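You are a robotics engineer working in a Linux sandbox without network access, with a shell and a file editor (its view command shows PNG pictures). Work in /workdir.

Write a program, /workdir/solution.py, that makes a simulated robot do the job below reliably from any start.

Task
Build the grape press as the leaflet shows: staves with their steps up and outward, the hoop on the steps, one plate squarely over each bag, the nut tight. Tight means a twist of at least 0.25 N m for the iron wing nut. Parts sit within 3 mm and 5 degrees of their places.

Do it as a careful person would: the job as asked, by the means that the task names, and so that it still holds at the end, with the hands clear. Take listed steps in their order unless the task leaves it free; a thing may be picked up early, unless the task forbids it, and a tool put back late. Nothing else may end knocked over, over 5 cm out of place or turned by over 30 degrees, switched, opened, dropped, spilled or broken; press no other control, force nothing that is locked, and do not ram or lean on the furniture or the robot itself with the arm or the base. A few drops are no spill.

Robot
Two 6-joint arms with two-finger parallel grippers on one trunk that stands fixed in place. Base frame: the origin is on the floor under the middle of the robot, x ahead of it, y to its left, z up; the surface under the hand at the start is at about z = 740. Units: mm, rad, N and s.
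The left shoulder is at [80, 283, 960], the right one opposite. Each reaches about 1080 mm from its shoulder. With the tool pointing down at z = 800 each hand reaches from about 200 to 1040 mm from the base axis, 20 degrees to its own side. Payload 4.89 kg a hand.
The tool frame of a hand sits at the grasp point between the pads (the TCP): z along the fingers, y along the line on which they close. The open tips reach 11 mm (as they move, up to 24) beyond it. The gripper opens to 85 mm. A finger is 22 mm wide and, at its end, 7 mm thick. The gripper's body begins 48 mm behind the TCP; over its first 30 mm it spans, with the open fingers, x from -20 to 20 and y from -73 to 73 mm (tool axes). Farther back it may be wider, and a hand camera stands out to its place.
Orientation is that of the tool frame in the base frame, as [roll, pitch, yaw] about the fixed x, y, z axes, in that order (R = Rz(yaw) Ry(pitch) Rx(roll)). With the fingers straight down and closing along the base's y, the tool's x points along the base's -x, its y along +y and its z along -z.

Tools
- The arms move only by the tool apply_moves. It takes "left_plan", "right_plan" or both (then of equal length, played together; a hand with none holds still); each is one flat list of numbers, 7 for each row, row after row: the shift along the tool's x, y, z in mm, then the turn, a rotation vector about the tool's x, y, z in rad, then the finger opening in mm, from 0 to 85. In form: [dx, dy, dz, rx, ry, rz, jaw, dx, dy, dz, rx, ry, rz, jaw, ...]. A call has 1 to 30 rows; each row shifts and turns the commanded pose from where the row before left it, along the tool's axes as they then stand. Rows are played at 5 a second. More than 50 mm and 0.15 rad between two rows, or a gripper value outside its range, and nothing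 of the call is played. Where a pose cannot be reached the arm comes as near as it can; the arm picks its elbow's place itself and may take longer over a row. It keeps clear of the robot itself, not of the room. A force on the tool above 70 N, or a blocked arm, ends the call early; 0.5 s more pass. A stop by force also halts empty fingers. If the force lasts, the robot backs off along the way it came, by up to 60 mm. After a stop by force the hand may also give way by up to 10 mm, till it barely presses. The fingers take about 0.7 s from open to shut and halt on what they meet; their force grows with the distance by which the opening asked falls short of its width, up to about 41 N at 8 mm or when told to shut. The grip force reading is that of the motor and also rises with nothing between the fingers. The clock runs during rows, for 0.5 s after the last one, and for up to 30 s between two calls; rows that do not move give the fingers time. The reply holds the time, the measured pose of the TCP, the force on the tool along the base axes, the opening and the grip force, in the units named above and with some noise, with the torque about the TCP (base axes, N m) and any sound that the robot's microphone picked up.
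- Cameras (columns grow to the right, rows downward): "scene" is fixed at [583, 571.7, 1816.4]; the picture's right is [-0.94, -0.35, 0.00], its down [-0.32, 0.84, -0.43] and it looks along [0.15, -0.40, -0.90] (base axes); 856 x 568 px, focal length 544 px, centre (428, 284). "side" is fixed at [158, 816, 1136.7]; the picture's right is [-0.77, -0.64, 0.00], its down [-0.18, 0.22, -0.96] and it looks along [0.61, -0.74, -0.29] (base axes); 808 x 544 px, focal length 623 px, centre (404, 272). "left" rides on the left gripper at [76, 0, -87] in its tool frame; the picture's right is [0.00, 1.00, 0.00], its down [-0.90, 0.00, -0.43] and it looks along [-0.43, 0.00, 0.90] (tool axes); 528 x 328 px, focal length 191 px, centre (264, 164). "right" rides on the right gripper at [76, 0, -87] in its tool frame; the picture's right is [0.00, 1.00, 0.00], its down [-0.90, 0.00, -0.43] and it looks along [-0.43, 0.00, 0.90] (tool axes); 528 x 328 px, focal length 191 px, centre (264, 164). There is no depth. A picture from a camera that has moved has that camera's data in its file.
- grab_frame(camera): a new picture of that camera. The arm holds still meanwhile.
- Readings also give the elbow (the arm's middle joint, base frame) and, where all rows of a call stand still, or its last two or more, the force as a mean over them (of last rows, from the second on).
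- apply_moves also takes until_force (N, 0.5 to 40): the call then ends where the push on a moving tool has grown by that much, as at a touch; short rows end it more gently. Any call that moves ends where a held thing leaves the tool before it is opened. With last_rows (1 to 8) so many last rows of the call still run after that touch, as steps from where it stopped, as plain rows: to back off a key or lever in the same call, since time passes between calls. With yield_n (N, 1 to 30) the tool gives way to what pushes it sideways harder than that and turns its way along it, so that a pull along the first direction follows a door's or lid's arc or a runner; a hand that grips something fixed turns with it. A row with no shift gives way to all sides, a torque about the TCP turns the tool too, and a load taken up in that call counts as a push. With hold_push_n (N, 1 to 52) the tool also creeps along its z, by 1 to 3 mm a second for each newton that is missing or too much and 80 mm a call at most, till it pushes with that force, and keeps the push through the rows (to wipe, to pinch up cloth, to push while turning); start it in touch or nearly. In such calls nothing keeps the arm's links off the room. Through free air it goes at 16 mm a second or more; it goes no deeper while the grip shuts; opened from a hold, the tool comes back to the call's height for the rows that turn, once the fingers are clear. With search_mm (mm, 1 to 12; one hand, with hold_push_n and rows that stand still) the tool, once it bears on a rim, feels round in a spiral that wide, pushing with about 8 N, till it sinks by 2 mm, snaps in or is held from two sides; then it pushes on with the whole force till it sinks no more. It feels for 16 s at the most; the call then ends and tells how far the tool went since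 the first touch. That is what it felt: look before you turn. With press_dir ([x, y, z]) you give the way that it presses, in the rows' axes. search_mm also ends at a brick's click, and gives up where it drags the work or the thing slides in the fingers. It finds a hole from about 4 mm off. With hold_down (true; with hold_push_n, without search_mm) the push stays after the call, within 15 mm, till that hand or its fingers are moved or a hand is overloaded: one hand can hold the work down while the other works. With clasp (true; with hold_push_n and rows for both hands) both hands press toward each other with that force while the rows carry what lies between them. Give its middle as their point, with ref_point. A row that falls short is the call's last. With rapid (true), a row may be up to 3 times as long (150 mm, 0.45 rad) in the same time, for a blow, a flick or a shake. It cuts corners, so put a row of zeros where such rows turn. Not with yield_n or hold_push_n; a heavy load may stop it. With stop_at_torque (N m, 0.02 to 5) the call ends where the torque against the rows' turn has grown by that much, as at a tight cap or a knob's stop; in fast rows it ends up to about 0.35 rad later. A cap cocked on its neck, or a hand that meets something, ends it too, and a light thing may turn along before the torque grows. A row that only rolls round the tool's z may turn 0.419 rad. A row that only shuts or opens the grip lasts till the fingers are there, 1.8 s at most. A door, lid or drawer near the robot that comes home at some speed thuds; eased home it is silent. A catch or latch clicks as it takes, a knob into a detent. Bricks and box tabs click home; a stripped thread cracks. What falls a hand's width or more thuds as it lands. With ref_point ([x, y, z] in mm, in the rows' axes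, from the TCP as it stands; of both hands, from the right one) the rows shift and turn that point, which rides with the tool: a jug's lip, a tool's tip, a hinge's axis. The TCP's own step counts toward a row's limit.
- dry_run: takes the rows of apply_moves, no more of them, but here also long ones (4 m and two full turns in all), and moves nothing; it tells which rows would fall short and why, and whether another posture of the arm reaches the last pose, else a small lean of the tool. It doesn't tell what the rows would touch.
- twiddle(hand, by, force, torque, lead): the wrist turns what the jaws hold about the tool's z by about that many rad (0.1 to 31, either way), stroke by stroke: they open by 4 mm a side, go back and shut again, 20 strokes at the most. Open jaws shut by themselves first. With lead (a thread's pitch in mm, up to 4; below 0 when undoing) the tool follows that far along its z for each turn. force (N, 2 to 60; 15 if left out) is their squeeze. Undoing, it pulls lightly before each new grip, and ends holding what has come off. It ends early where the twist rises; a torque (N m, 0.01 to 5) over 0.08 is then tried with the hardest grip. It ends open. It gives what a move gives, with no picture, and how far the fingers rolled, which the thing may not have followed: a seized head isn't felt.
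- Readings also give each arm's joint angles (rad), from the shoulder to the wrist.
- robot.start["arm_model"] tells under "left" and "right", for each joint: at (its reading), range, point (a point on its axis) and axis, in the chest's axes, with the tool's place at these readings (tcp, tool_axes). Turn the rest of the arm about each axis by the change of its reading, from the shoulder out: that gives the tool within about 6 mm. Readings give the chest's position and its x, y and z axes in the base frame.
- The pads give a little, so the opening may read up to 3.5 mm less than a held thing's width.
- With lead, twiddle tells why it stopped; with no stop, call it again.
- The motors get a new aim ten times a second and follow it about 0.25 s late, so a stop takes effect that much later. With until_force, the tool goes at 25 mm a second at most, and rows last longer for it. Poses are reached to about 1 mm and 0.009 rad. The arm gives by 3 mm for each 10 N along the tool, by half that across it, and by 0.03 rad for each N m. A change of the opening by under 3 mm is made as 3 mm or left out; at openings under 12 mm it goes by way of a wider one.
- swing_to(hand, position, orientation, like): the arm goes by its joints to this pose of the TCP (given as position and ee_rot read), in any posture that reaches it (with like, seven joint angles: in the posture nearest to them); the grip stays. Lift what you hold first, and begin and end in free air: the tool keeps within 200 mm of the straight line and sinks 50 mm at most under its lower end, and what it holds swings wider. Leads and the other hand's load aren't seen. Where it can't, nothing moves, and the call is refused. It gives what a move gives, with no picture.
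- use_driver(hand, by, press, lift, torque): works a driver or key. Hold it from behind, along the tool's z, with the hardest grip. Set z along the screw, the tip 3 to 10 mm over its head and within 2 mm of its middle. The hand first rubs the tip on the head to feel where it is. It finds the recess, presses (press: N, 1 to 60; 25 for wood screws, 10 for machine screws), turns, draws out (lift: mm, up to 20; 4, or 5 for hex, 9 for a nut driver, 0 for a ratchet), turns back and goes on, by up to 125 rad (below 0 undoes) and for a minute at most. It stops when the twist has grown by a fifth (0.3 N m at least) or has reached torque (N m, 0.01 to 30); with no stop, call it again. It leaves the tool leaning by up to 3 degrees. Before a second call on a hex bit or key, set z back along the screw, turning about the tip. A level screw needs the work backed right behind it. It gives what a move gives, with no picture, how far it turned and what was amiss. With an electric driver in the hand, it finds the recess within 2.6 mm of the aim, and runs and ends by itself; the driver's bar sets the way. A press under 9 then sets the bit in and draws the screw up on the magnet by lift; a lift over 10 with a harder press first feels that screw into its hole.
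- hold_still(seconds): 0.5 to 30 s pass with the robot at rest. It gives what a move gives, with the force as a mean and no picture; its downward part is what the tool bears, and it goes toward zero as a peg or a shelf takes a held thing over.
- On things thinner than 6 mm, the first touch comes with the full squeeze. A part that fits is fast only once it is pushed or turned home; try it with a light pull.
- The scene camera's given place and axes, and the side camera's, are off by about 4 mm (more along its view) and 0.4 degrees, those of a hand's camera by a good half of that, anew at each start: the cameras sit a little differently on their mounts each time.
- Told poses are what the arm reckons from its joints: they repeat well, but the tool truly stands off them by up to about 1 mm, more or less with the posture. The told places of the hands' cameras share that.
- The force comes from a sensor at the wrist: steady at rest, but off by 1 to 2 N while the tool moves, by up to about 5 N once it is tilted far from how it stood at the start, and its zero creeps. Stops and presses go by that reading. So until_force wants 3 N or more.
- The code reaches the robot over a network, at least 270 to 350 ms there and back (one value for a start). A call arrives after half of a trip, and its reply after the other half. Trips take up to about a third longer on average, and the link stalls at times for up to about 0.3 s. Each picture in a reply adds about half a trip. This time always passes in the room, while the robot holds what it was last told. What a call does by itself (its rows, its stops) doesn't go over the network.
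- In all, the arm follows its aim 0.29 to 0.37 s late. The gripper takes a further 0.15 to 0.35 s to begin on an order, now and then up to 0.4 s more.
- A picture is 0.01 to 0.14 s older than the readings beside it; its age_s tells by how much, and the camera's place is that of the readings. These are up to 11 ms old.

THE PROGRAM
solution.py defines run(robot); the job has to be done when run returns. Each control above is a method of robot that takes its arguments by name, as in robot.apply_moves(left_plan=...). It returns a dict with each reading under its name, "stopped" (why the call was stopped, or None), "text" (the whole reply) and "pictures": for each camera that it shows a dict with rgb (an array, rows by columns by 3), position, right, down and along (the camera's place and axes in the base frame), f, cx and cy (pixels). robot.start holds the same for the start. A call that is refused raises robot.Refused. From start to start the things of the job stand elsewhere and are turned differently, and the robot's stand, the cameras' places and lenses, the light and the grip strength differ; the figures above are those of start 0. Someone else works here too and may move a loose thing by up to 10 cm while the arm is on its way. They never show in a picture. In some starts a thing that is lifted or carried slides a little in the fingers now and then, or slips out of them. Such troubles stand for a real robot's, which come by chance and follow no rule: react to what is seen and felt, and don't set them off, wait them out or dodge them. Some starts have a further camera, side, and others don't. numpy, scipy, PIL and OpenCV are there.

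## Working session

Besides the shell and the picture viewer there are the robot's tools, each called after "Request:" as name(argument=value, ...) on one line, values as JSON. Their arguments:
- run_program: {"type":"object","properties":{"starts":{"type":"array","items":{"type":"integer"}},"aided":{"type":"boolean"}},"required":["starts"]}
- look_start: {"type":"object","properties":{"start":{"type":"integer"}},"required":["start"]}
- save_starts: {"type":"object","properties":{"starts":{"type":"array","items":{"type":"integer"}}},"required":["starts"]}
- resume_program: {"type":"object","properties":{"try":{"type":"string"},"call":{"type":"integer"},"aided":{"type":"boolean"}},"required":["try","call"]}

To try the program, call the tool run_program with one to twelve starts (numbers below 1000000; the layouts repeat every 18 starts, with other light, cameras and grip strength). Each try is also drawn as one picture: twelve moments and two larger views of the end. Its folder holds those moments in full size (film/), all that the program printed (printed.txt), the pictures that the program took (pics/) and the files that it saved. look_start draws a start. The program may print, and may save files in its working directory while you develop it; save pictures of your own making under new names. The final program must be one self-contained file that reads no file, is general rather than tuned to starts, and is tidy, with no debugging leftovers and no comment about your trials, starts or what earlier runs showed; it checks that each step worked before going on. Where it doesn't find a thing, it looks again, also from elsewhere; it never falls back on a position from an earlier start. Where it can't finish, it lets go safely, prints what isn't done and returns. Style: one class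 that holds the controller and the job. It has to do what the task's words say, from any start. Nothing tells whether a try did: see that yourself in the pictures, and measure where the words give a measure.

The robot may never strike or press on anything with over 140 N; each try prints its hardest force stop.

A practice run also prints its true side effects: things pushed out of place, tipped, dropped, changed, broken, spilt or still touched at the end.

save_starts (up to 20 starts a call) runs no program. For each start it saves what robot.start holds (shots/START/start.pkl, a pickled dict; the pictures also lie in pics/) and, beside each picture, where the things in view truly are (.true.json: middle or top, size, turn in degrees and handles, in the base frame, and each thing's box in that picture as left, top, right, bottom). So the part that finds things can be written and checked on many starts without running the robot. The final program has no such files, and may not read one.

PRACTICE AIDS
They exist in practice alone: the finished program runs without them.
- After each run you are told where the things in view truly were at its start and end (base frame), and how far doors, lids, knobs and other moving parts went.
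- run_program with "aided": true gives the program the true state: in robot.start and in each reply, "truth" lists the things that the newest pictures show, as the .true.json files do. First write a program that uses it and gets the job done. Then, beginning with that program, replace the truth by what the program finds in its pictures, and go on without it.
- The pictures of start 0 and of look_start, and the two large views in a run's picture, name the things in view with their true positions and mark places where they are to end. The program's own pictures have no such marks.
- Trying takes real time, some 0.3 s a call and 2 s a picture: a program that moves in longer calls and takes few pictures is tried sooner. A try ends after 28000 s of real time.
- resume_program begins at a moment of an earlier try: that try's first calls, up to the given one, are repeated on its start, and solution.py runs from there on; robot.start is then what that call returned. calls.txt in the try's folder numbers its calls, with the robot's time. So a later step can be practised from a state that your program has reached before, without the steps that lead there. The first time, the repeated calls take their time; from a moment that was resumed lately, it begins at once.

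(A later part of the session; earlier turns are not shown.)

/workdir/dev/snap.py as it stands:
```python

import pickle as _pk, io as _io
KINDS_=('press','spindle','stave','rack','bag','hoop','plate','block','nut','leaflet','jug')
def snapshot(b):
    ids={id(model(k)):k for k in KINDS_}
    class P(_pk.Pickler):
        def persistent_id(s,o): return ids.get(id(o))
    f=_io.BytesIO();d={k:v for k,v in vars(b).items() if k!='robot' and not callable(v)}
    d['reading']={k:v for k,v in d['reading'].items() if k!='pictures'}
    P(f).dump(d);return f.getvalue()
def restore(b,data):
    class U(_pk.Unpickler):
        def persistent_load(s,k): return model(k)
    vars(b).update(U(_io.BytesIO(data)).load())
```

```bash
cd /workdir && ls && cat build.sh && wc -l src/*.py dev/*.py && cat src/a_shapes.py
```

```text
__pycache__
build.sh
dev
pics
runs
shots
solution.py
src
start0
#!/bin/bash
# ./build.sh [final | extra dev files]
cd /workdir
if [ "$1" = final ]; then cat src/*.py > solution.py; else cat src/*.py dev/snap.py dev/hook.py "$@" > solution.py; fi
python -m py_compile solution.py && wc -l solution.py
   243 src/a_shapes.py
   261 src/b_vision.py
   163 src/c_arm.py
    97 src/d_grips.py
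   352 src/e_job.py
    67 dev/base.py
    97 dev/eng.py
    95 dev/fit0.py
    23 dev/fit_bag.py
    15 dev/fit_bag2.py
    21 dev/geo.py
    30 dev/grip0.py
    47 dev/hook.py
    41 dev/lib0.py
    38 dev/meas.py
    10 dev/mkres.py
    17 dev/mont.py
     5 dev/res.py
    14 dev/snap.py
    13 dev/t_bag.py
    20 dev/t_cal.py
    13 dev/t_cal2.py
    27 dev/t_clear.py
    16 dev/t_col.py
    37 dev/t_find.py
     7 dev/t_look.py
    11 dev/t_plan.py
    28 dev/t_search.py
    11 dev/t_x.py
    13 dev/x_ins.py
     9 dev/x_nut.py
    35 dev/x_nut2.py
    27 dev/x_nut3.py
  1903 total
"""Builds the grape press: bags, staves, hoop, half plates, block and wing nut.

Every part has a model made of convex solids. The models are searched for by colour,
fitted to the edges in the hand cameras' pictures, and used to plan grips and paths.
Units are mm, rad and N; a pose is a 4 x 4 matrix in the base frame.
"""
import itertools
from functools import lru_cache
from types import SimpleNamespace as Record

import cv2
import numpy as np
from numpy.linalg import inv, norm
from scipy.sparse.csgraph import dijkstra
from scipy.spatial import ConvexHull
from scipy.spatial.transform import Rotation

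PI = np.pi
HANDS = ("left", "right")
SIDE = {"left": 1, "right": -1}
TABLE = 740.0

# The press, in heights over the table and distances from the spindle.
FLOOR, SOCKET_TOP, SPINDLE_TOP, SOCKET_RADIUS = 45.0, 59.0, 185.0, 76.5
STEP, STAVE_TOP, BAG_TOP, PLATE_TOP, BLOCK_TOP = 78.0, 100.0, 50.0, 37.5, 26.0
RACK_FLOOR, RACK_TOP, RACK_PITCH = 6.0, 22.0, 46.0


# ---------------------------------------------------------------- poses and solids

def frame(shift=(0, 0, 0), turn=(0, 0, 0)):
    pose = np.eye(4)
    pose[:3, :3] = Rotation.from_rotvec(np.array(turn, float)).as_matrix()
    pose[:3, 3] = shift
    return pose


def yawed(angle):
    return frame(turn=(0, 0, angle))


def lifted(pose, height):
    return frame((0, 0, height)) @ pose


def apply(pose, points):
    return np.asarray(points, float) @ pose[:3, :3].T + pose[:3, 3]


def turn_of(pose):
    return Rotation.from_matrix(pose[:3, :3]).as_rotvec()


def yaw_of(pose):
    return np.arctan2(pose[1, 0], pose[0, 0])


def gap(first, second):
    """Distance and angle between two poses."""
    between = inv(first) @ second
    return norm(between[:3, 3]), norm(turn_of(between))


def blend(first, second, share):
    """The pose at that share of the straight way from one pose to another."""
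    between = inv(first) @ second
    return first @ frame(between[:3, 3] * share, turn_of(between) * share)


def circle(count):
    return np.arange(count) * 2 * PI / count


def box(xs, ys, zs):
    return np.array(list(itertools.product(xs, ys, zs)), float)


def slab(outline, half_width):
    return np.array([(x, y, z) for x, z in outline for y in (-half_width, half_width)], float)


def lathe(outline, angles):
    return np.array([(r * np.cos(a), r * np.sin(a), z) for r, z in outline for a in angles])


def ring(outline, count):
    return [lathe(outline, (a, a + 2 * PI / count)) for a in circle(count)]


def segment(radius, chord, z):
    """The part of a circle beyond a chord that lies at that distance along x."""
    end = np.arccos(chord / radius)
    return lathe([(radius, z)], np.linspace(-end, end, 25))


def skin(solid, spacing):
    """Points all over the surface of a convex solid."""
    points = []
    for corners in solid[ConvexHull(solid).simplices]:
        sides = norm(corners - np.roll(corners, 1, axis=0), axis=1)
        a, b, c = np.roll(corners, 1 - int(sides.argmin()), axis=0)
        along = np.linspace(0, 1, int(sides.max() / spacing) + 2)[:, None, None]
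        across = np.linspace(0, 1, int(sides.min() / spacing) + 2)[None, :, None]
        points.append((c + along * (a + across * (b - a) - c)).reshape(-1, 3))
    return np.vstack(points)


def thinned(points, spacing):
    return points[np.unique(np.round(points / spacing), axis=0, return_index=True)[1]]


def depths(shape, points):
    """For each point and each solid of the shape, how far outside of it the point lies."""
    beyond = points @ shape.planes[:, :3].T + shape.planes[:, 3]
    return np.maximum.reduceat(beyond, shape.starts, axis=1)


def hides(shape, points, eye):
    """Which points the shape hides from the eye; all in the shape's own frame."""
    at_point = points @ shape.planes[:, :3].T + shape.planes[:, 3]
    at_eye = shape.planes[:, :3] @ eye + shape.planes[:, 3]
    crossing = at_point / (at_point - at_eye + 1e-9)
    enter = np.where(at_point > 0, np.where(at_eye > 0, 2, crossing), 0)
    leave = np.where((at_point <= 0) & (at_eye > 0), crossing, 1)
    return (np.maximum.reduceat(enter, shape.starts, axis=1)
            < np.minimum.reduceat(leave, shape.starts, axis=1)).any(axis=1)


def make_shape(solids, spacing=2.5):
    """Planes, edge points and surface points of a list of (colour, convex solid)."""
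    planes, rows = [], []
    for _, solid in solids:
        hull = ConvexHull(solid)
        faces = hull.equations
        planes.append(faces[np.unique(faces.round(4), axis=0, return_index=True)[1]])
        for face, corner in np.ndindex(hull.neighbors.shape):
            other = hull.neighbors[face, corner]
            if other > face and faces[face, :3] @ faces[other, :3] < 0.9995:
                a, b = solid[np.delete(hull.simplices[face], corner)]
                count = max(1, int(norm(b - a) / spacing))
                rows += [(a + (b - a) * (i + 0.5) / count, (b - a) / norm(b - a),
                          faces[face, :3], faces[other, :3]) for i in range(count)]
    cloud = thinned(np.vstack([skin(solid, spacing) for _, solid in solids]), spacing)
    shape = Record(planes=np.vstack(planes), starts=np.cumsum([0] + [len(p) for p in planes[:-1]]),
                   colours=[colour for colour, _ in solids], cloud=cloud,
                   solids=[solid for _, solid in solids],
                   middle=(cloud.min(axis=0) + cloud.max(axis=0)) / 2,
                   radius=norm(np.ptp(cloud, axis=0)) / 2)
    points, tangents, first, second = np.array(rows).transpose(1, 0, 2)
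    cosine = (first * second).sum(axis=1, keepdims=True)
    sine = np.sqrt(1 - cosine ** 2 + 1e-9)
    over_first, over_second, over_edge = (
        depths(shape, points + 0.1 * way).min(axis=1) < 0
        for way in (first / 2 + (cosine * first - second) / sine,
                    second / 2 + (cosine * second - first) / sine, first + second))
    real = ~(over_first & over_second) & (over_edge | ~(over_first | over_second))
    out = np.where(over_edge[:, None], np.where(over_first, 1, -1)[:, None] * (second - first),
                   first + second)
    shape.edges = Record(points=points[real], tangents=tangents[real], out=out[real],
                         first=first[real], second=second[real], nook=over_edge[real],
                         sharp=cosine[real, 0] < 0.85)
    return shape


@lru_cache(None)
def model(kind):
    """The shape of a thing; its origin is where it stands, on its axis if it has one."""
    if kind == "press":
        solids = [lathe([(102, FLOOR), (100, 42)], circle(48))]
        solids += ring([(101, FLOOR), (107.8, 58), (112.2, 58), (106.3, 41.5), (101, 42)], 60)
        solids.append(box((-1.7, 1.7), (-62.5, 62.5), (FLOOR, 53)))
        for angle, side in itertools.product(circle(12) + PI / 12, range(4)):
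            near, half = (15, 5) if side % 2 else (8, 10)
            wall = slab([(near, FLOOR), (near, SOCKET_TOP - 2.8), (near + 3.8, SOCKET_TOP),
                         (near + 3.8, FLOOR)], half)
            solids.append(apply(yawed(angle) @ frame((SOCKET_RADIUS, 0, 0)) @ yawed(side * PI / 2),
                                wall))
        solids.append(slab([(-106, 44), (-106, 35), (-135, 21), (-138, 29)], 4.5))
        return make_shape([("red", solid) for solid in solids], 3.0)
    if kind == "rim":
        return make_shape([("red", lathe([(112.2, 56), (112.2, 58)], circle(60)))], 4.0)
    if kind == "spindle":
        outline = [(8, FLOOR), (8, SPINDLE_TOP - 3), (6, SPINDLE_TOP)]
        return make_shape([("white", lathe(outline, circle(16)))])
    if kind == "stave":
        tongue = [(-7, STEP), (-7, STAVE_TOP), (-1.7, STAVE_TOP), (0.9, 93), (0.9, STEP)]
        return make_shape([("wood", box((-7, 7), (-14.2, 14.2), (0, STEP))),
                           ("wood", slab(tongue, 14.2))], 2.0)
    if kind == "rack":
        return make_shape([("wood", box((-138, 138), (-28, 28), (0, RACK_TOP)))], 3.0)
    if kind == "bag":
        shape = make_shape([("purple", np.vstack([
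            (segment(62, 18, z) - (40, 0, 0)) * (scale, scale, 1) + (40, 0, 0)
            for low, scale in ((0, 0.83), (5, 0.93), (14, 0.975)) for z in (low, BAG_TOP - low)]))])
        shape.edges.sharp[:] = False
        return shape
    if kind == "hoop":
        solids = ring([(79.4, 0), (79.4, 16), (82.4, 16), (82.4, 0)], 60)
        solids += [box((-2.7, 2.7), (82.2 * end, 106 * end), (0.3, 15.7)) for end in (-1, 1)]
        return make_shape([("iron", solid) for solid in solids])
    if kind == "plate":
        return make_shape([("wood", np.vstack([segment(66.3, 0.8, z) for z in (0, 13.5)])),
                           ("bar", box((26.3, 42.2), (-39.7, 39.7), (13.5, PLATE_TOP)))])
    if kind == "block":
        boss = ring([(8.7, 12), (8.7, BLOCK_TOP), (19.8, BLOCK_TOP), (19.8, 12)], 30)
        return make_shape([("wood", lathe([(48, 0), (48, 12)], circle(60)))]
                          + [("red", solid) for solid in boss])
    if kind == "nut":
        wing = slab([(15, 4), (15, 19), (45, 29.7), (49.6, 26), (49.6, 17), (45, 10.6)], 3.4)
        solids = ring([(8.3, 0), (8.3, 21.8), (16, 21.8), (16, 0)], 30)
        solids += [apply(yawed(end * PI / 2), wing) for end in (-1, 1)]
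        return make_shape([("iron", solid) for solid in solids], 2.0)
    if kind == "leaflet":
        return make_shape([("white", slab([(0, 0), (150, 0), (150, 272), (0, 5)], 210))], 8.0)
    return make_shape([("blue", lathe([(45, 0), (60, 160)], circle(16)))], 8.0)


def finger_tip(opening):
    """How far the finger tips reach beyond the TCP."""
    return 10.6 + 0.93 * (np.sqrt(57.15 ** 2 - (opening / 2 - 4.9) ** 2) - 43)


@lru_cache(None)
def gripper(opening):
    """The convex solids of a hand in its tool frame, pads first, and points on them."""
    def link(joints, half_width):
        return np.array([(x, y + 6.3 * np.cos(a), z + 6.3 * np.sin(a))
                         for y, z in joints for a in circle(8) for x in (-half_width, half_width)])

    spread, tip = opening / 2 - 4.9, finger_tip(opening)
    drive = 0.588 - np.arcsin(spread / 57.15)
    inner, outer = (12.7 + spread, tip - 44.5), (30.6 + spread, tip - 51)
    knuckle = (30.6 + 31.8 * np.cos(drive), -83.5 + 31.8 * np.sin(drive))
    finger = [box((-11, 11), (opening / 2, opening / 2 + 7), (tip - 38, tip)),
              link([inner, outer, (opening / 2 + 8, tip - 23)], 7.5),
              link([(12.7, -77), inner], 19), link([knuckle, outer], 13.5),
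              link([(30.6, -83.5), knuckle], 13.5)]
    solids = [solid * (1, end, 1) for solid in finger for end in (1, -1)]
    solids += [box((-19, 19), (-30, 30), (-98, -50)), lathe([(39, -95), (39, -142)], circle(16)),
               box((60, 96), (-15, 15), (-117, -80)), box((-58, -37), (-20, 20), (-128, -84))]
    cloud = np.vstack([thinned(skin(solid, step), step)
                       for solid, step in zip(solids, [3] * 2 + [5] * 8 + [8] * 4)])
    return Record(solids=solids, cloud=cloud)
```

```bash
cd /workdir && cat src/b_vision.py
```

```text
# ---------------------------------------------------------------- pictures

def ramp(value, low, high):
    return np.clip((value - low) / (high - low), 0, 1)


def colour_maps(rgb):
    """For each colour of the scene, how much each pixel has it, from 0 to 1."""
    logs = np.log(cv2.GaussianBlur(rgb.astype(np.float32), (0, 0), 0.7) + 8)
    red, blue = logs[..., 0] - logs[..., 1], logs[..., 2] - logs[..., 1]
    light, hue, chroma = logs.mean(axis=2), np.degrees(np.arctan2(blue, red)), np.hypot(red, blue)

    def hues(low, high):
        return ramp(hue, low - 6, low + 6) * ramp(hue, high + 6, high - 6)

    dip = cv2.morphologyEx(light, cv2.MORPH_BLACKHAT, np.ones((9, 9)))
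    iron = np.maximum(ramp(light, 4.45, 4.1), ramp(dip, 0.15, 0.45)) * ramp(red, 0.32, 0.14)
    return {
        "table": ramp(red, -0.1, -0.22) * ramp(np.abs(blue), 0.3, 0.2) * (1 - iron),
        "red": hues(-16, 14) * ramp(chroma, 0.3, 0.5),
        "wood": hues(-88, -42) * ramp(chroma, 0.14, 0.28),
        "bar": hues(-46, -16) * ramp(chroma, 0.2, 0.35) * ramp(light, 4.9, 4.6),
        "purple": hues(12, 100) * ramp(chroma, 0.04, 0.14),
        "iron": iron * ramp(blue, 0.5, 0.3),
        "white": ramp(light, 4.7, 5.0) * ramp(chroma, 0.2, 0.12),
        "blue": hues(110, 150) * ramp(chroma, 0.4, 0.6),
    }


def make_view(picture):
    pose = frame(picture["position"])
    axes = np.column_stack([picture["right"], picture["down"], picture["along"]])
    pose[:3, :3] = Rotation.from_matrix(axes).as_matrix()
    rgb = np.asarray(picture["rgb"])
    return Record(pose=pose, told=pose, focal=picture["f"], hand=None, maps=colour_maps(rgb),
                  centre=np.array([picture["cx"], picture["cy"]]) - 0.5,
                  image=cv2.GaussianBlur(rgb.astype(np.float32), (0, 0), 0.5),
                  free=np.pad(np.ones(np.array(rgb.shape[:2]) - 4, np.float32), 2))


def project(view, points, camera=None):
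    camera = view.pose if camera is None else camera
    seen = (points - camera[:3, 3]) @ camera[:3, :3]
    return view.centre + view.focal * seen[..., :2] / np.maximum(seen[..., 2:], 1)


def sample(image, pixels):
    """The image's values at a list or a grid of pixel positions; 0 outside of it."""
    grid = np.clip(pixels, -9, 9999).astype(np.float32).reshape(len(pixels), -1, 2)
    return cv2.remap(image, grid, None, cv2.INTER_LINEAR).reshape(pixels.shape[:-1]
                                                                  + image.shape[2:])


def mask_out(view, mask, solids, margin):
    """Clears the pixels of the mask that these solids cover."""
    for solid in solids:
        if ((solid - view.pose[:3, 3]) @ view.pose[:3, 2]).min() > 5:
            pixels = np.clip(project(view, solid), -9999, 9999).round().astype(np.int32)
            cv2.fillConvexPoly(mask, cv2.convexHull(pixels), 0)
            cv2.polylines(mask, [cv2.convexHull(pixels)], True, 0, 2 * margin + 1)


def unexplained(view, things):
    """The view without the pixels that known things account for."""
    rest = Record(**vars(view))
    rest.free = view.free.copy()
    for thing in things:
        mask_out(view, rest.free, [apply(thing.pose, solid) for solid in thing.shape.solids], 1)
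    return rest


def in_sight(view, points, things):
    """Which points lie in the usable picture and are hidden by none of the things."""
    if not len(points):
        return np.zeros(0, bool)
    seen = sample(view.free, project(view, points)) > 0.99
    eye = view.pose[:3, 3]
    for thing in things:
        rays = points - eye
        middle = apply(thing.pose, thing.shape.middle) - eye
        share = np.clip(rays @ middle / (rays * rays).sum(axis=1), 0, 1)
        near = seen & (norm(rays * share[:, None] - middle, axis=1) < thing.shape.radius)
        if near.any():
            back = inv(thing.pose)
            seen[near] = ~hides(thing.shape, apply(back, points[near]), apply(back, eye))
    return seen


def match_edges(view, thing, others, reach):
    """Pairs the thing's visible edge points with the picture's edges within reach pixels."""
    edges, pose = thing.shape.edges, thing.pose
    eye = apply(inv(pose), view.pose[:3, 3])
    rays = (eye - edges.points) / norm(eye - edges.points, axis=1, keepdims=True)
    first, second = (edges.first * rays).sum(axis=1), (edges.second * rays).sum(axis=1)
    outline = (first * second < 0) & ~edges.nook
    inner = np.where(edges.nook, np.maximum(first, second) > 0.1,
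                     edges.sharp & (np.minimum(first, second) > 0.05))
    chosen = np.flatnonzero(outline | inner)
    nudged = edges.points + 0.15 * edges.out
    chosen = chosen[in_sight(view, apply(pose, nudged[chosen]), [thing] + others)]
    outline = outline[chosen]
    outline[outline] = ~hides(thing.shape, (nudged - 300 * rays)[chosen[outline]], eye)
    if reach > 3:
        chosen, outline = chosen[outline], outline[outline]
    if len(chosen) < 4:
        return None
    points = edges.points[chosen]
    pixels = project(view, apply(pose, points))
    along = project(view, apply(pose, points + edges.tangents[chosen])) - pixels
    length = norm(along, axis=1)
    along /= length[:, None] + 1e-9
    normals = along[:, ::-1] * (-1, 1)
    outward = project(view, apply(pose, points + edges.out[chosen])) - pixels
    normals *= np.where((outward * normals).sum(axis=1) < 0, -1, 1)[:, None]

    steps = np.arange(-reach - 1, reach + 1.01, 0.5)
    grid = pixels[:, None] + steps[:, None] * normals[:, None]
    profile = sum(sample(view.image, grid + side * along[:, None]) for side in (-0.8, 0, 0.8)) / 3
    slope = norm(profile[:, 2:] - profile[:, :-2], axis=2)
    before, here, after = slope[:, :-2], slope[:, 1:-1], slope[:, 2:]
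    grid, steps = grid[:, 2:-2], steps[2:-2]
    own = np.minimum(sum(view.maps[colour] for colour in set(thing.shape.colours)), 1)
    inside, outside = (sample(np.dstack([own, view.maps["table"]]), grid + side * normals[:, None]).T
                       for side in (-1.5, 2))
    border = np.maximum(inside[0] * (1 - 0.7 * outside[0]), 0.4 * (1 - inside[1]) * outside[1])
    fitting = np.where(outline[:, None], 0.03 + border.T, 1)
    score = (here * fitting * (here >= before) * (here > after) * np.exp(-(steps / reach) ** 2)
             * (sample(view.free, grid) > 0.99))
    best = np.arange(len(points)), score.argmax(axis=1)
    bend = np.minimum(before[best] - 2 * here[best] + after[best], -1e-6)
    offsets = steps[best[1]] + 0.5 * np.clip(0.5 * (before[best] - after[best]) / bend, -1, 1)
    strength = ramp(here[best], 3, 18) * (score[best] > 0) * ramp(fitting[best], 0.03, 0.25)
    cover = np.minimum(1, length * 2)
    return Record(view=view, thing=thing, points=points, normals=normals, cover=cover,
                  targets=pixels + offsets[:, None] * normals, weights=strength * np.sqrt(cover),
                  outline=outline, hit=(np.abs(offsets) < 1) & (strength > 0.2))


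def misfit(match, pose, camera=None):
    pixels = project(match.view, apply(pose, match.points), camera)
    return ((pixels - match.targets) * match.normals).sum(axis=1) * match.weights


def robust_solve(residuals, values, scale):
    """Values, expected to be about 1 at most, that bring most residuals within the scale."""
    here, unit = residuals(values), np.eye(len(values))
    slopes = np.column_stack([residuals(values + 0.01 * way) - here for way in unit]) / 0.01
    change = np.zeros(len(values))
    for _ in range(8):
        weighted = slopes.T / (1 + ((here + slopes @ change) / scale) ** 2)
        change = -np.linalg.solve(weighted @ slopes + unit, weighted @ here + values)
    return values + change


def fit_pose(views, group, others, play, axes=None, reaches=(9, 6, 4, 2.5, 1.5, 1.5)):
    """Moves a rigid group of things onto their edges in the views.

    play says how far they may be off, as shifts and turns of the frame axes. Returns the
    share of their outline that the pictures confirm, and how many points were in sight.
    """
    if axes is None:
        axes = frame(apply(group[0].pose, group[0].shape.middle))
    play = np.array(play, float)
    loose = np.flatnonzero(play)
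    starts = {id(thing): inv(axes) @ thing.pose for thing in group}

    def moved(values):
        change = np.zeros(6)
        change[loose] = values * play[loose]
        return axes @ frame(change[:3], change[3:])

    def residuals(values):
        pose = moved(values)
        return np.concatenate([misfit(m, pose @ starts[id(m.thing)]) for m in matches])

    values = np.zeros(len(loose))
    for reach in reaches:
        matches = [match_edges(view, thing, others + [t for t in group if t is not thing], reach)
                   for view in views for thing in group]
        matches = [match for match in matches if match]
        if not matches:
            return 0.0, 0
        if len(loose):
            values = robust_solve(residuals, values, reach / 3.5)
        for thing in group:
            thing.pose = moved(values) @ starts[id(thing)]
    cover = np.concatenate([match.cover * match.outline for match in matches])
    hits = np.concatenate([match.hit for match in matches])
    return float(cover @ hits / (cover.sum() + 15)), float(cover.sum())


def search(views, shape, rest, heights, low, high, yaws, count=1, cell=3.0):
    """The likeliest poses of a shape lying as in rest, as (score, pose), best first.

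    Level cuts through the shape must show its colour from all sides, and their
    surroundings must not.
    """
    xs, ys = (np.arange(a, b, cell) for a, b in zip(low, high))
    half = int(norm(apply(rest, shape.cloud)[:, :2], axis=1).max() / cell) + 6
    span = np.arange(-half, half + 1) * cell
    layers = []
    for height in heights:
        cut = depths(shape, apply(inv(rest), box(span, span, [height])))
        colour = shape.colours[np.bincount(cut.argmin(axis=1)[cut.min(axis=1) < 0]).argmax()]
        inside = (cut.min(axis=1) < 1).reshape(len(span), -1).astype(np.uint8)
        away = cv2.distanceTransform(1 - inside, cv2.DIST_L2, 3) * cell
        around = (away > 4) & (away < 14)
        kernel = (inside / inside.sum() - around / around.sum()).astype(np.float32)
        points = box(xs, ys, [TABLE + height]).reshape(len(xs), len(ys), 3)
        votes, weights = 0, 0.3
        for view in views:
            pixels = project(view, points)
            weight = (sample(view.free, pixels) * view.focal
                      / norm(points - view.pose[:3, 3], axis=2))
            votes = votes + weight * sample(view.maps[colour] - view.maps["table"], pixels)
            weights = weights + weight
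        layers.append((np.maximum(votes / weights, -0.2).astype(np.float32), kernel))
    scores = np.zeros((len(yaws), len(xs), len(ys)), np.float32)
    for (index, yaw), (evidence, kernel) in itertools.product(enumerate(yaws), layers):
        spin = cv2.getRotationMatrix2D((half, half), np.degrees(yaw), 1)
        scores[index] += cv2.filter2D(evidence, -1, cv2.warpAffine(kernel, spin, kernel.shape),
                                      borderType=cv2.BORDER_CONSTANT) / len(layers)
    best, turns, found = scores.max(axis=0), scores.argmax(axis=0), []
    for _ in range(count):
        i, j = np.unravel_index(best.argmax(), best.shape)
        pose = frame((xs[i], ys[j], TABLE), (0, 0, yaws[turns[i, j]]))
        found.append((float(best[i, j]), pose @ rest))
        best[np.hypot(*np.meshgrid(xs - xs[i], ys - ys[j], indexing="ij"))
             < min(shape.radius, 150)] = -1
    return found


def calibrate(views, things):
    """Finds how a camera sits off its told place, from views of a fixed group of things."""
    play = np.array([3, 3, 3, 0.006, 0.006, 0.006, 20, 20, 0.2])
    starts = [thing.pose for thing in things]

    def unpacked(values):
        values = values * play
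        shift = starts[0] @ frame((*values[6:8], 0), (0, 0, values[8])) @ inv(starts[0])
        return frame(values[:3], values[3:6]), shift

    def residuals(values):
        error, shift = unpacked(values)
        return np.concatenate([misfit(match, shift @ start, match.view.told @ error)
                               for match, start in matches])

    values = np.zeros(9)
    for reach in (10, 6, 3.5, 2, 1.5, 1.5):
        matches = [(match_edges(view, thing, [t for t in things if t is not thing], reach), start)
                   for view in views for thing, start in zip(things, starts)]
        matches = [(match, start) for match, start in matches if match]
        values = robust_solve(residuals, values, reach / 3.5)
        error, shift = unpacked(values)
        for view in views:
            view.pose = view.told @ error
        for thing, start in zip(things, starts):
            thing.pose = shift @ start
    return error
```

```bash
cd /workdir && cat src/c_arm.py src/d_grips.py
```

```text
# ---------------------------------------------------------------- arms and paths

DOWN = frame(turn=(0, PI, 0))
SHOULDER = {hand: np.array([60.0, 420.0 * SIDE[hand], 960.0]) for hand in HANDS}
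UPPER_ARM, FOREARM, WRIST_ASIDE, WRIST_AHEAD, HAND_LENGTH = 425.0, 392.0, 134.0, 100.0, 242.0
SPIN_LIMIT = 2.98
MAP_LOW, MAP_SIZE = (330, -760), (1000, 1520)
MARGINS = np.array([0, 2, 4, 7, 12, 20, 32])
BALL = thinned(lathe([(np.sin(a), np.cos(a)) for a in np.linspace(0, PI, 7)], circle(12)), 0.3)


def joints_for(hand, tools):
    """Heading, shoulder, elbow, pitch, roll and spin for tool poses, and which are in reach."""
    tools = np.array(tools)
    x, y, z = (tools[:, :3, 3] - HAND_LENGTH * tools[:, :3, 2] - SHOULDER[hand]).T
    out = np.maximum(np.hypot(x, y), 2 * WRIST_ASIDE)
    heading = np.arctan2(y, x) + SIDE[hand] * np.arcsin(WRIST_ASIDE / out)
    turn = (Rotation.from_euler("z", -heading[:, None])
            * Rotation.from_matrix((tools @ DOWN)[:, :3, :3]))
    pitch, roll, spin = turn.as_euler("YXZ").T
    ahead = np.sqrt(out ** 2 - WRIST_ASIDE ** 2) - WRIST_AHEAD * np.cos(pitch)
    up = z + WRIST_AHEAD * np.sin(pitch)
    cosine = (ahead ** 2 + up ** 2 - UPPER_ARM ** 2 - FOREARM ** 2) / (2 * UPPER_ARM * FOREARM)
    elbow = np.arccos(np.clip(cosine, -1, 1))
    shoulder = np.arctan2(ahead, up) - np.arctan2(FOREARM * np.sin(elbow),
                                                  UPPER_ARM + FOREARM * np.cos(elbow))
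    fine = ((elbow > 0.17) & (elbow < 2.45) & (out > 2.5 * WRIST_ASIDE) & (pitch > -1.35)
            & (pitch < 0.85) & (np.abs(roll) < 1.15) & (np.abs(spin) < SPIN_LIMIT + 0.02))
    return np.column_stack([heading, shoulder, elbow, pitch, roll, spin]), fine


def postures(hand, joints):
    """The tool poses at these joint angles, and the middles of balls that fill the arm."""
    heading, shoulder, elbow, pitch = joints.T[:4, :, None]
    up = np.array([0, 0, 1])
    ahead = np.cos(heading) * (1, 0, 0) + np.sin(heading) * (0, 1, 0)
    bend = SHOULDER[hand] + UPPER_ARM * (np.sin(shoulder) * ahead + np.cos(shoulder) * up)
    first = bend + FOREARM * (np.sin(shoulder + elbow) * ahead + np.cos(shoulder + elbow) * up)
    second = first + WRIST_ASIDE * SIDE[hand] * np.cross(ahead, up)
    third = second + WRIST_AHEAD * (np.cos(pitch) * ahead - np.sin(pitch) * up)
    tools = np.tile(np.eye(4), (len(joints), 1, 1))
    turn = Rotation.from_euler("z", heading) * Rotation.from_euler("YXZ", joints[:, 3:])
    tools[:, :3, :3] = turn.as_matrix() @ DOWN[:3, :3]
    tools[:, :3, 3] = third + HAND_LENGTH * tools[:, :3, 2]
    links = [(bend, first, 7), (first, second, 3), (second, third, 3),
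             (third, third + 70 * tools[:, :3, 2], 2)]
    return tools, np.stack([a + (b - a) * share for a, b, count in links
                            for share in np.linspace(0, 1, count)], axis=1)


def map_cells(points):
    x, y = (np.clip(points[..., i] - MAP_LOW[i], 0, MAP_SIZE[i] - 1).astype(np.int32) for i in (0, 1))
    return x * MAP_SIZE[1] + y


def relief(things):
    """Maps of how high one must be to keep each of the margins from the things and the table."""
    heights = np.full(MAP_SIZE, TABLE, np.float32)
    for thing in things:
        points = apply(thing.pose, thing.shape.cloud).astype(np.float32)
        np.maximum.at(heights.reshape(-1), map_cells(points), points[:, 2])
    layers = []
    for margin, step in zip(MARGINS[1:], np.diff(MARGINS)):
        span = np.arange(-step, step + 1)
        heights = cv2.dilate(heights, np.uint8(np.hypot(*np.meshgrid(span, span)) < step + 0.3))
        layers.append(heights.ravel() + np.float32(0.9 * margin - 1))
    return np.array(layers)


def placed(poses, cloud):
    """The cloud of points at each of the poses."""
    poses = poses.astype(np.float32)
    return cloud.astype(np.float32) @ poses[:, :3, :3].transpose(0, 2, 1) + poses[:, None, :3, 3]


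def room(layers, clouds):
    """For each cloud of points, the widest margin that it keeps."""
    cells, heights = map_cells(clouds), clouds[..., 2]
    near = np.nonzero(heights <= layers[-1][cells])
    kept = np.full(len(clouds), len(layers))
    np.minimum.at(kept, near[0], (heights[near] > layers[:, cells[near]]).sum(axis=0))
    return MARGINS[kept]


def arm_room(hand, joints, layers, cloud):
    """The margin that the arm and the cloud that rides on its tool keep at each posture."""
    tools, balls = postures(hand, joints)
    arm = (balls[:, 3:, None] + 60 * BALL).reshape(len(tools), -1, 3)
    return np.minimum(room(layers, placed(tools, cloud)), room(layers, arm))


def tool_room(hand, tools, layers, cloud):
    """The same for tool poses; it is -1 where they are out of reach."""
    joints, fine = joints_for(hand, tools)
    margins = np.full(len(joints), -1)
    if fine.any():
        margins[fine] = arm_room(hand, joints[fine], layers, cloud)
    return margins


def stride(first, second):
    """About how far the hand's points travel between two postures."""
    return norm((first - second) * (800, 700, 400, 300, 250, 110), axis=-1)


def route(hand, start, goal, layers, cloud, risk):
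    """The cheapest clear way between two tool poses, or None.

    It is a list of legs, each with its postures and their margins. Narrow places cost
    extra, and so does what risk says of the tool poses.
    """
    poses = [start, goal]
    for end in (start, goal):
        home = (SHOULDER[hand] - end[:3, 3]) * (1, 1, 0)
        home /= norm(home)
        shifts = [home * back + (0, 0, up) for back, up in
                  ((0, 30), (0, 60), (0, 100), (0, 140), (0, 200), (40, 0), (40, 100), (90, 40),
                   (90, 150), (160, 120), (160, 240))]
        shifts += [np.array([45 * np.cos(a), 45 * np.sin(a), 15]) for a in circle(8)]
        poses += [frame(shift) @ end for shift in shifts + [-70 * end[:3, 2], -140 * end[:3, 2]]]
    nodes, fine = joints_for(hand, poses)
    margins = arm_room(hand, nodes, layers, cloud)
    least = min(4, *margins[:2])
    nodes = np.vstack([nodes[:2], nodes[2:][(fine & (margins >= max(least, 4)))[2:]]])
    costs, legs = 1.35 * stride(nodes[:, None], nodes) + 50, {}
    for _ in range(400):
        total, came = dijkstra(costs, indices=0, return_predecessors=True)
        if total[1] > 1e5:
            break
        way = [1]
        while way[0]:
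            way.insert(0, came[way[0]])
        pairs = list(zip(way, way[1:]))
        if all(pair in legs for pair in pairs):
            return [legs[pair] for pair in pairs]
        for a, b in set(pairs) - set(legs):
            length = stride(nodes[a], nodes[b])
            joints = np.linspace(nodes[a], nodes[b], int(length / 14) + 3)
            margins = arm_room(hand, joints, layers, cloud)
            away = np.minimum(stride(joints, nodes[0]), stride(joints, nodes[1]))
            needed = np.where(away < 25, least, np.where(away < 220, max(least, 2), 12))
            dear = 3 * ramp(margins, 32, 2) ** 2 + risk(postures(hand, joints)[0])
            costs[a, b] = length * (1 + dear.mean()) + 50 + 1e6 * (margins < needed).any()
            legs[a, b] = Record(joints=joints, margins=margins)
    return None


def paced(hand, leg, speed):
    """Tool poses along a leg, a row apart: slow at its ends and in narrow places."""
    tools = postures(hand, leg.joints)[0]
    steps = np.array([gap(a, b) for a, b in zip(tools, tools[1:])])
    way = np.append(0, np.cumsum(np.maximum(steps[:, 0], steps[:, 1] * 320) + 1e-6))
    limits = np.clip(leg.margins * 2.0, 10, speed)
    limits[[0, -1]] = 5
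    marks = [0.0]
    while marks[-1] < way[-1]:
        pace = np.sqrt(limits ** 2 + 16 * np.abs(way - marks[-1])).min()
        marks.append(marks[-1] + min(pace, speed))
    marks = np.array(marks[1:]) * way[-1] / marks[-1]
    joints = np.column_stack([np.interp(marks, way, column) for column in leg.joints.T])
    return list(postures(hand, joints)[0])


# ---------------------------------------------------------------- parts and their grips

BACK_OFF, LIFT, SPARE = 50.0, 25.0, 6
PARTS = {
    "leaflet": Record(count=1, cuts=(4,), yaws=np.arange(-0.7, 0.71, 0.035)),
    "jug": Record(count=1, cuts=(40, 120), yaws=(0,)),
    "rack": Record(count=2, cuts=(19,), yaws=circle(120)[:60]),
    "block": Record(count=1, cuts=(10, 24), yaws=(0,), hover=62),
    "plate": Record(count=2, cuts=(11, 35), yaws=circle(48), hover=100),
    "bag": Record(count=2, cuts=(8, 42), yaws=circle(48), hover=24),
    "hoop": Record(count=1, cuts=(3, 13), yaws=circle(72)[:36], hover=32),
    "nut": Record(count=1, cuts=(10, 20), yaws=circle(48)[:24], hover=12),
    "stave": Record(count=0, hover=24),
}


def make_thing(kind, pose):
    return Record(kind=kind, shape=model(kind), pose=pose, rack=None, place=None)


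def pointing_down(position, yaw=0.0):
    return frame(position) @ yawed(yaw) @ DOWN


def pinches(width, opening, choices):
    """A family of grips of one width.

    A choice is the point under the finger tips, the yaw of the hand, its lean about
    the line on which the fingers close, and a cost.
    """
    poses = [pointing_down(np.add(point, (0, 0, 11 * abs(np.sin(lean)))), yaw)
             @ frame(turn=(0, lean, 0)) @ frame((0, 0, -finger_tip(width)))
             for point, yaw, lean, _ in choices]
    return Record(width=width, opening=opening, poses=np.array(poses),
                  costs=np.array([choice[3] for choice in choices]))


@lru_cache(None)
def grips(kind):
    """The families of grips for a kind of part, in the part's frame."""
    across, along, leans = (PI / 2, -PI / 2), (0, PI), np.radians(np.arange(-48, 49, 12))
    every = itertools.product
    if kind == "stave":
        return [pinches(8, 17, [((-3, 0, STEP + 2), yaw, lean, 3 * lean ** 2)
                                for yaw, lean in every(across, leans)]),
                pinches(28, 37, [((0, 0, 72), yaw, lean, 2 + 2 * lean ** 2)
                                 for yaw, lean in every(along, leans)])]
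    if kind == "bag":
        return [pinches(43, 52, [((39.7, aside, 17), yaw, lean,
                                  (lean - 0.2) ** 2 + (aside / 14) ** 2 + np.sin(yaw) * lean * aside / 10)
                                 for yaw, lean, aside in every(across, leans, range(-24, 25, 4))])]
    if kind == "hoop":
        return [pinches(5, 18, [((0, 95.5 * end, 2), yaw, lean, 3 * lean ** 2 + (np.sin(yaw) * end < 0) / 2)
                                for end, yaw, lean in every((1, -1), across, leans[1:-1])])]
    if kind == "plate":
        return [pinches(16, 22, [((34.2, aside, height), yaw, lean,
                                  2 * lean ** 2 + (aside / 30) ** 2 + (height - 16) / 10)
                                 for yaw, lean, aside, height
                                 in every(across, leans, range(-27, 28, 9), (16, 26.5))])]
    if kind == "block":
        return [pinches(39, 49, [((0, 0, 13.5), yaw, lean, 3 * lean ** 2)
                                 for yaw, lean in every(circle(12), leans)])]
    return [pinches(32, 42, [((0, 0, 3), yaw, lean, 3 * lean ** 2)
                             for yaw, lean in every(across, leans)])]


def places(kind):
    """Where the parts of a kind go, in the press's frame; each place lists its equal poses."""
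    plate_rest = FLOOR + BAG_TOP
    if kind == "stave":
        angles = sorted(circle(12) - 11 * PI / 12, key=abs)
        return [[yawed(angle) @ frame((SOCKET_RADIUS, 0, FLOOR))] for angle in angles]
    if kind in ("bag", "plate"):
        return [[frame((0, 0, FLOOR if kind == "bag" else plate_rest), (0, 0, yaw))]
                for yaw in (0, PI)]
    height, yaws = {"hoop": (FLOOR + STEP, (0, PI)), "block": (plate_rest + PLATE_TOP, circle(12)),
                    "nut": (SPINDLE_TOP - 3, circle(12))}[kind]
    return [[frame((0, 0, height), (0, 0, yaw)) for yaw in yaws]]


def grip_costs(hand, family, pose, layers, costs, rise=None):
    """Adds to the grips' costs that of taking a part at the pose, or of lowering it by rise."""
    cloud = gripper(family.opening if rise else family.opening + SPARE).cloud
    tools, rise = pose @ family.poses, rise or LIFT
    stations = [tools, lifted(tools, rise), tools @ frame((0, 0, -BACK_OFF)),
                lifted(tools, rise / 2), tools @ frame((0, 0, -BACK_OFF / 2))]
    for station in stations[:3]:
        joints, fine = joints_for(hand, station)
        costs = costs + np.where(fine, 0.3 * ramp(joints[:, 2], 0.45, 0.17), np.inf)
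    least = np.full(len(costs), MARGINS[-1])
    for station in stations:
        left = np.isfinite(costs) & (least > 0)
        if left.any():
            least[left] = np.minimum(least[left], tool_room(hand, station[left], layers, cloud))
    return costs + np.where(least > 0, 2 / np.maximum(least, 1), np.inf)
```

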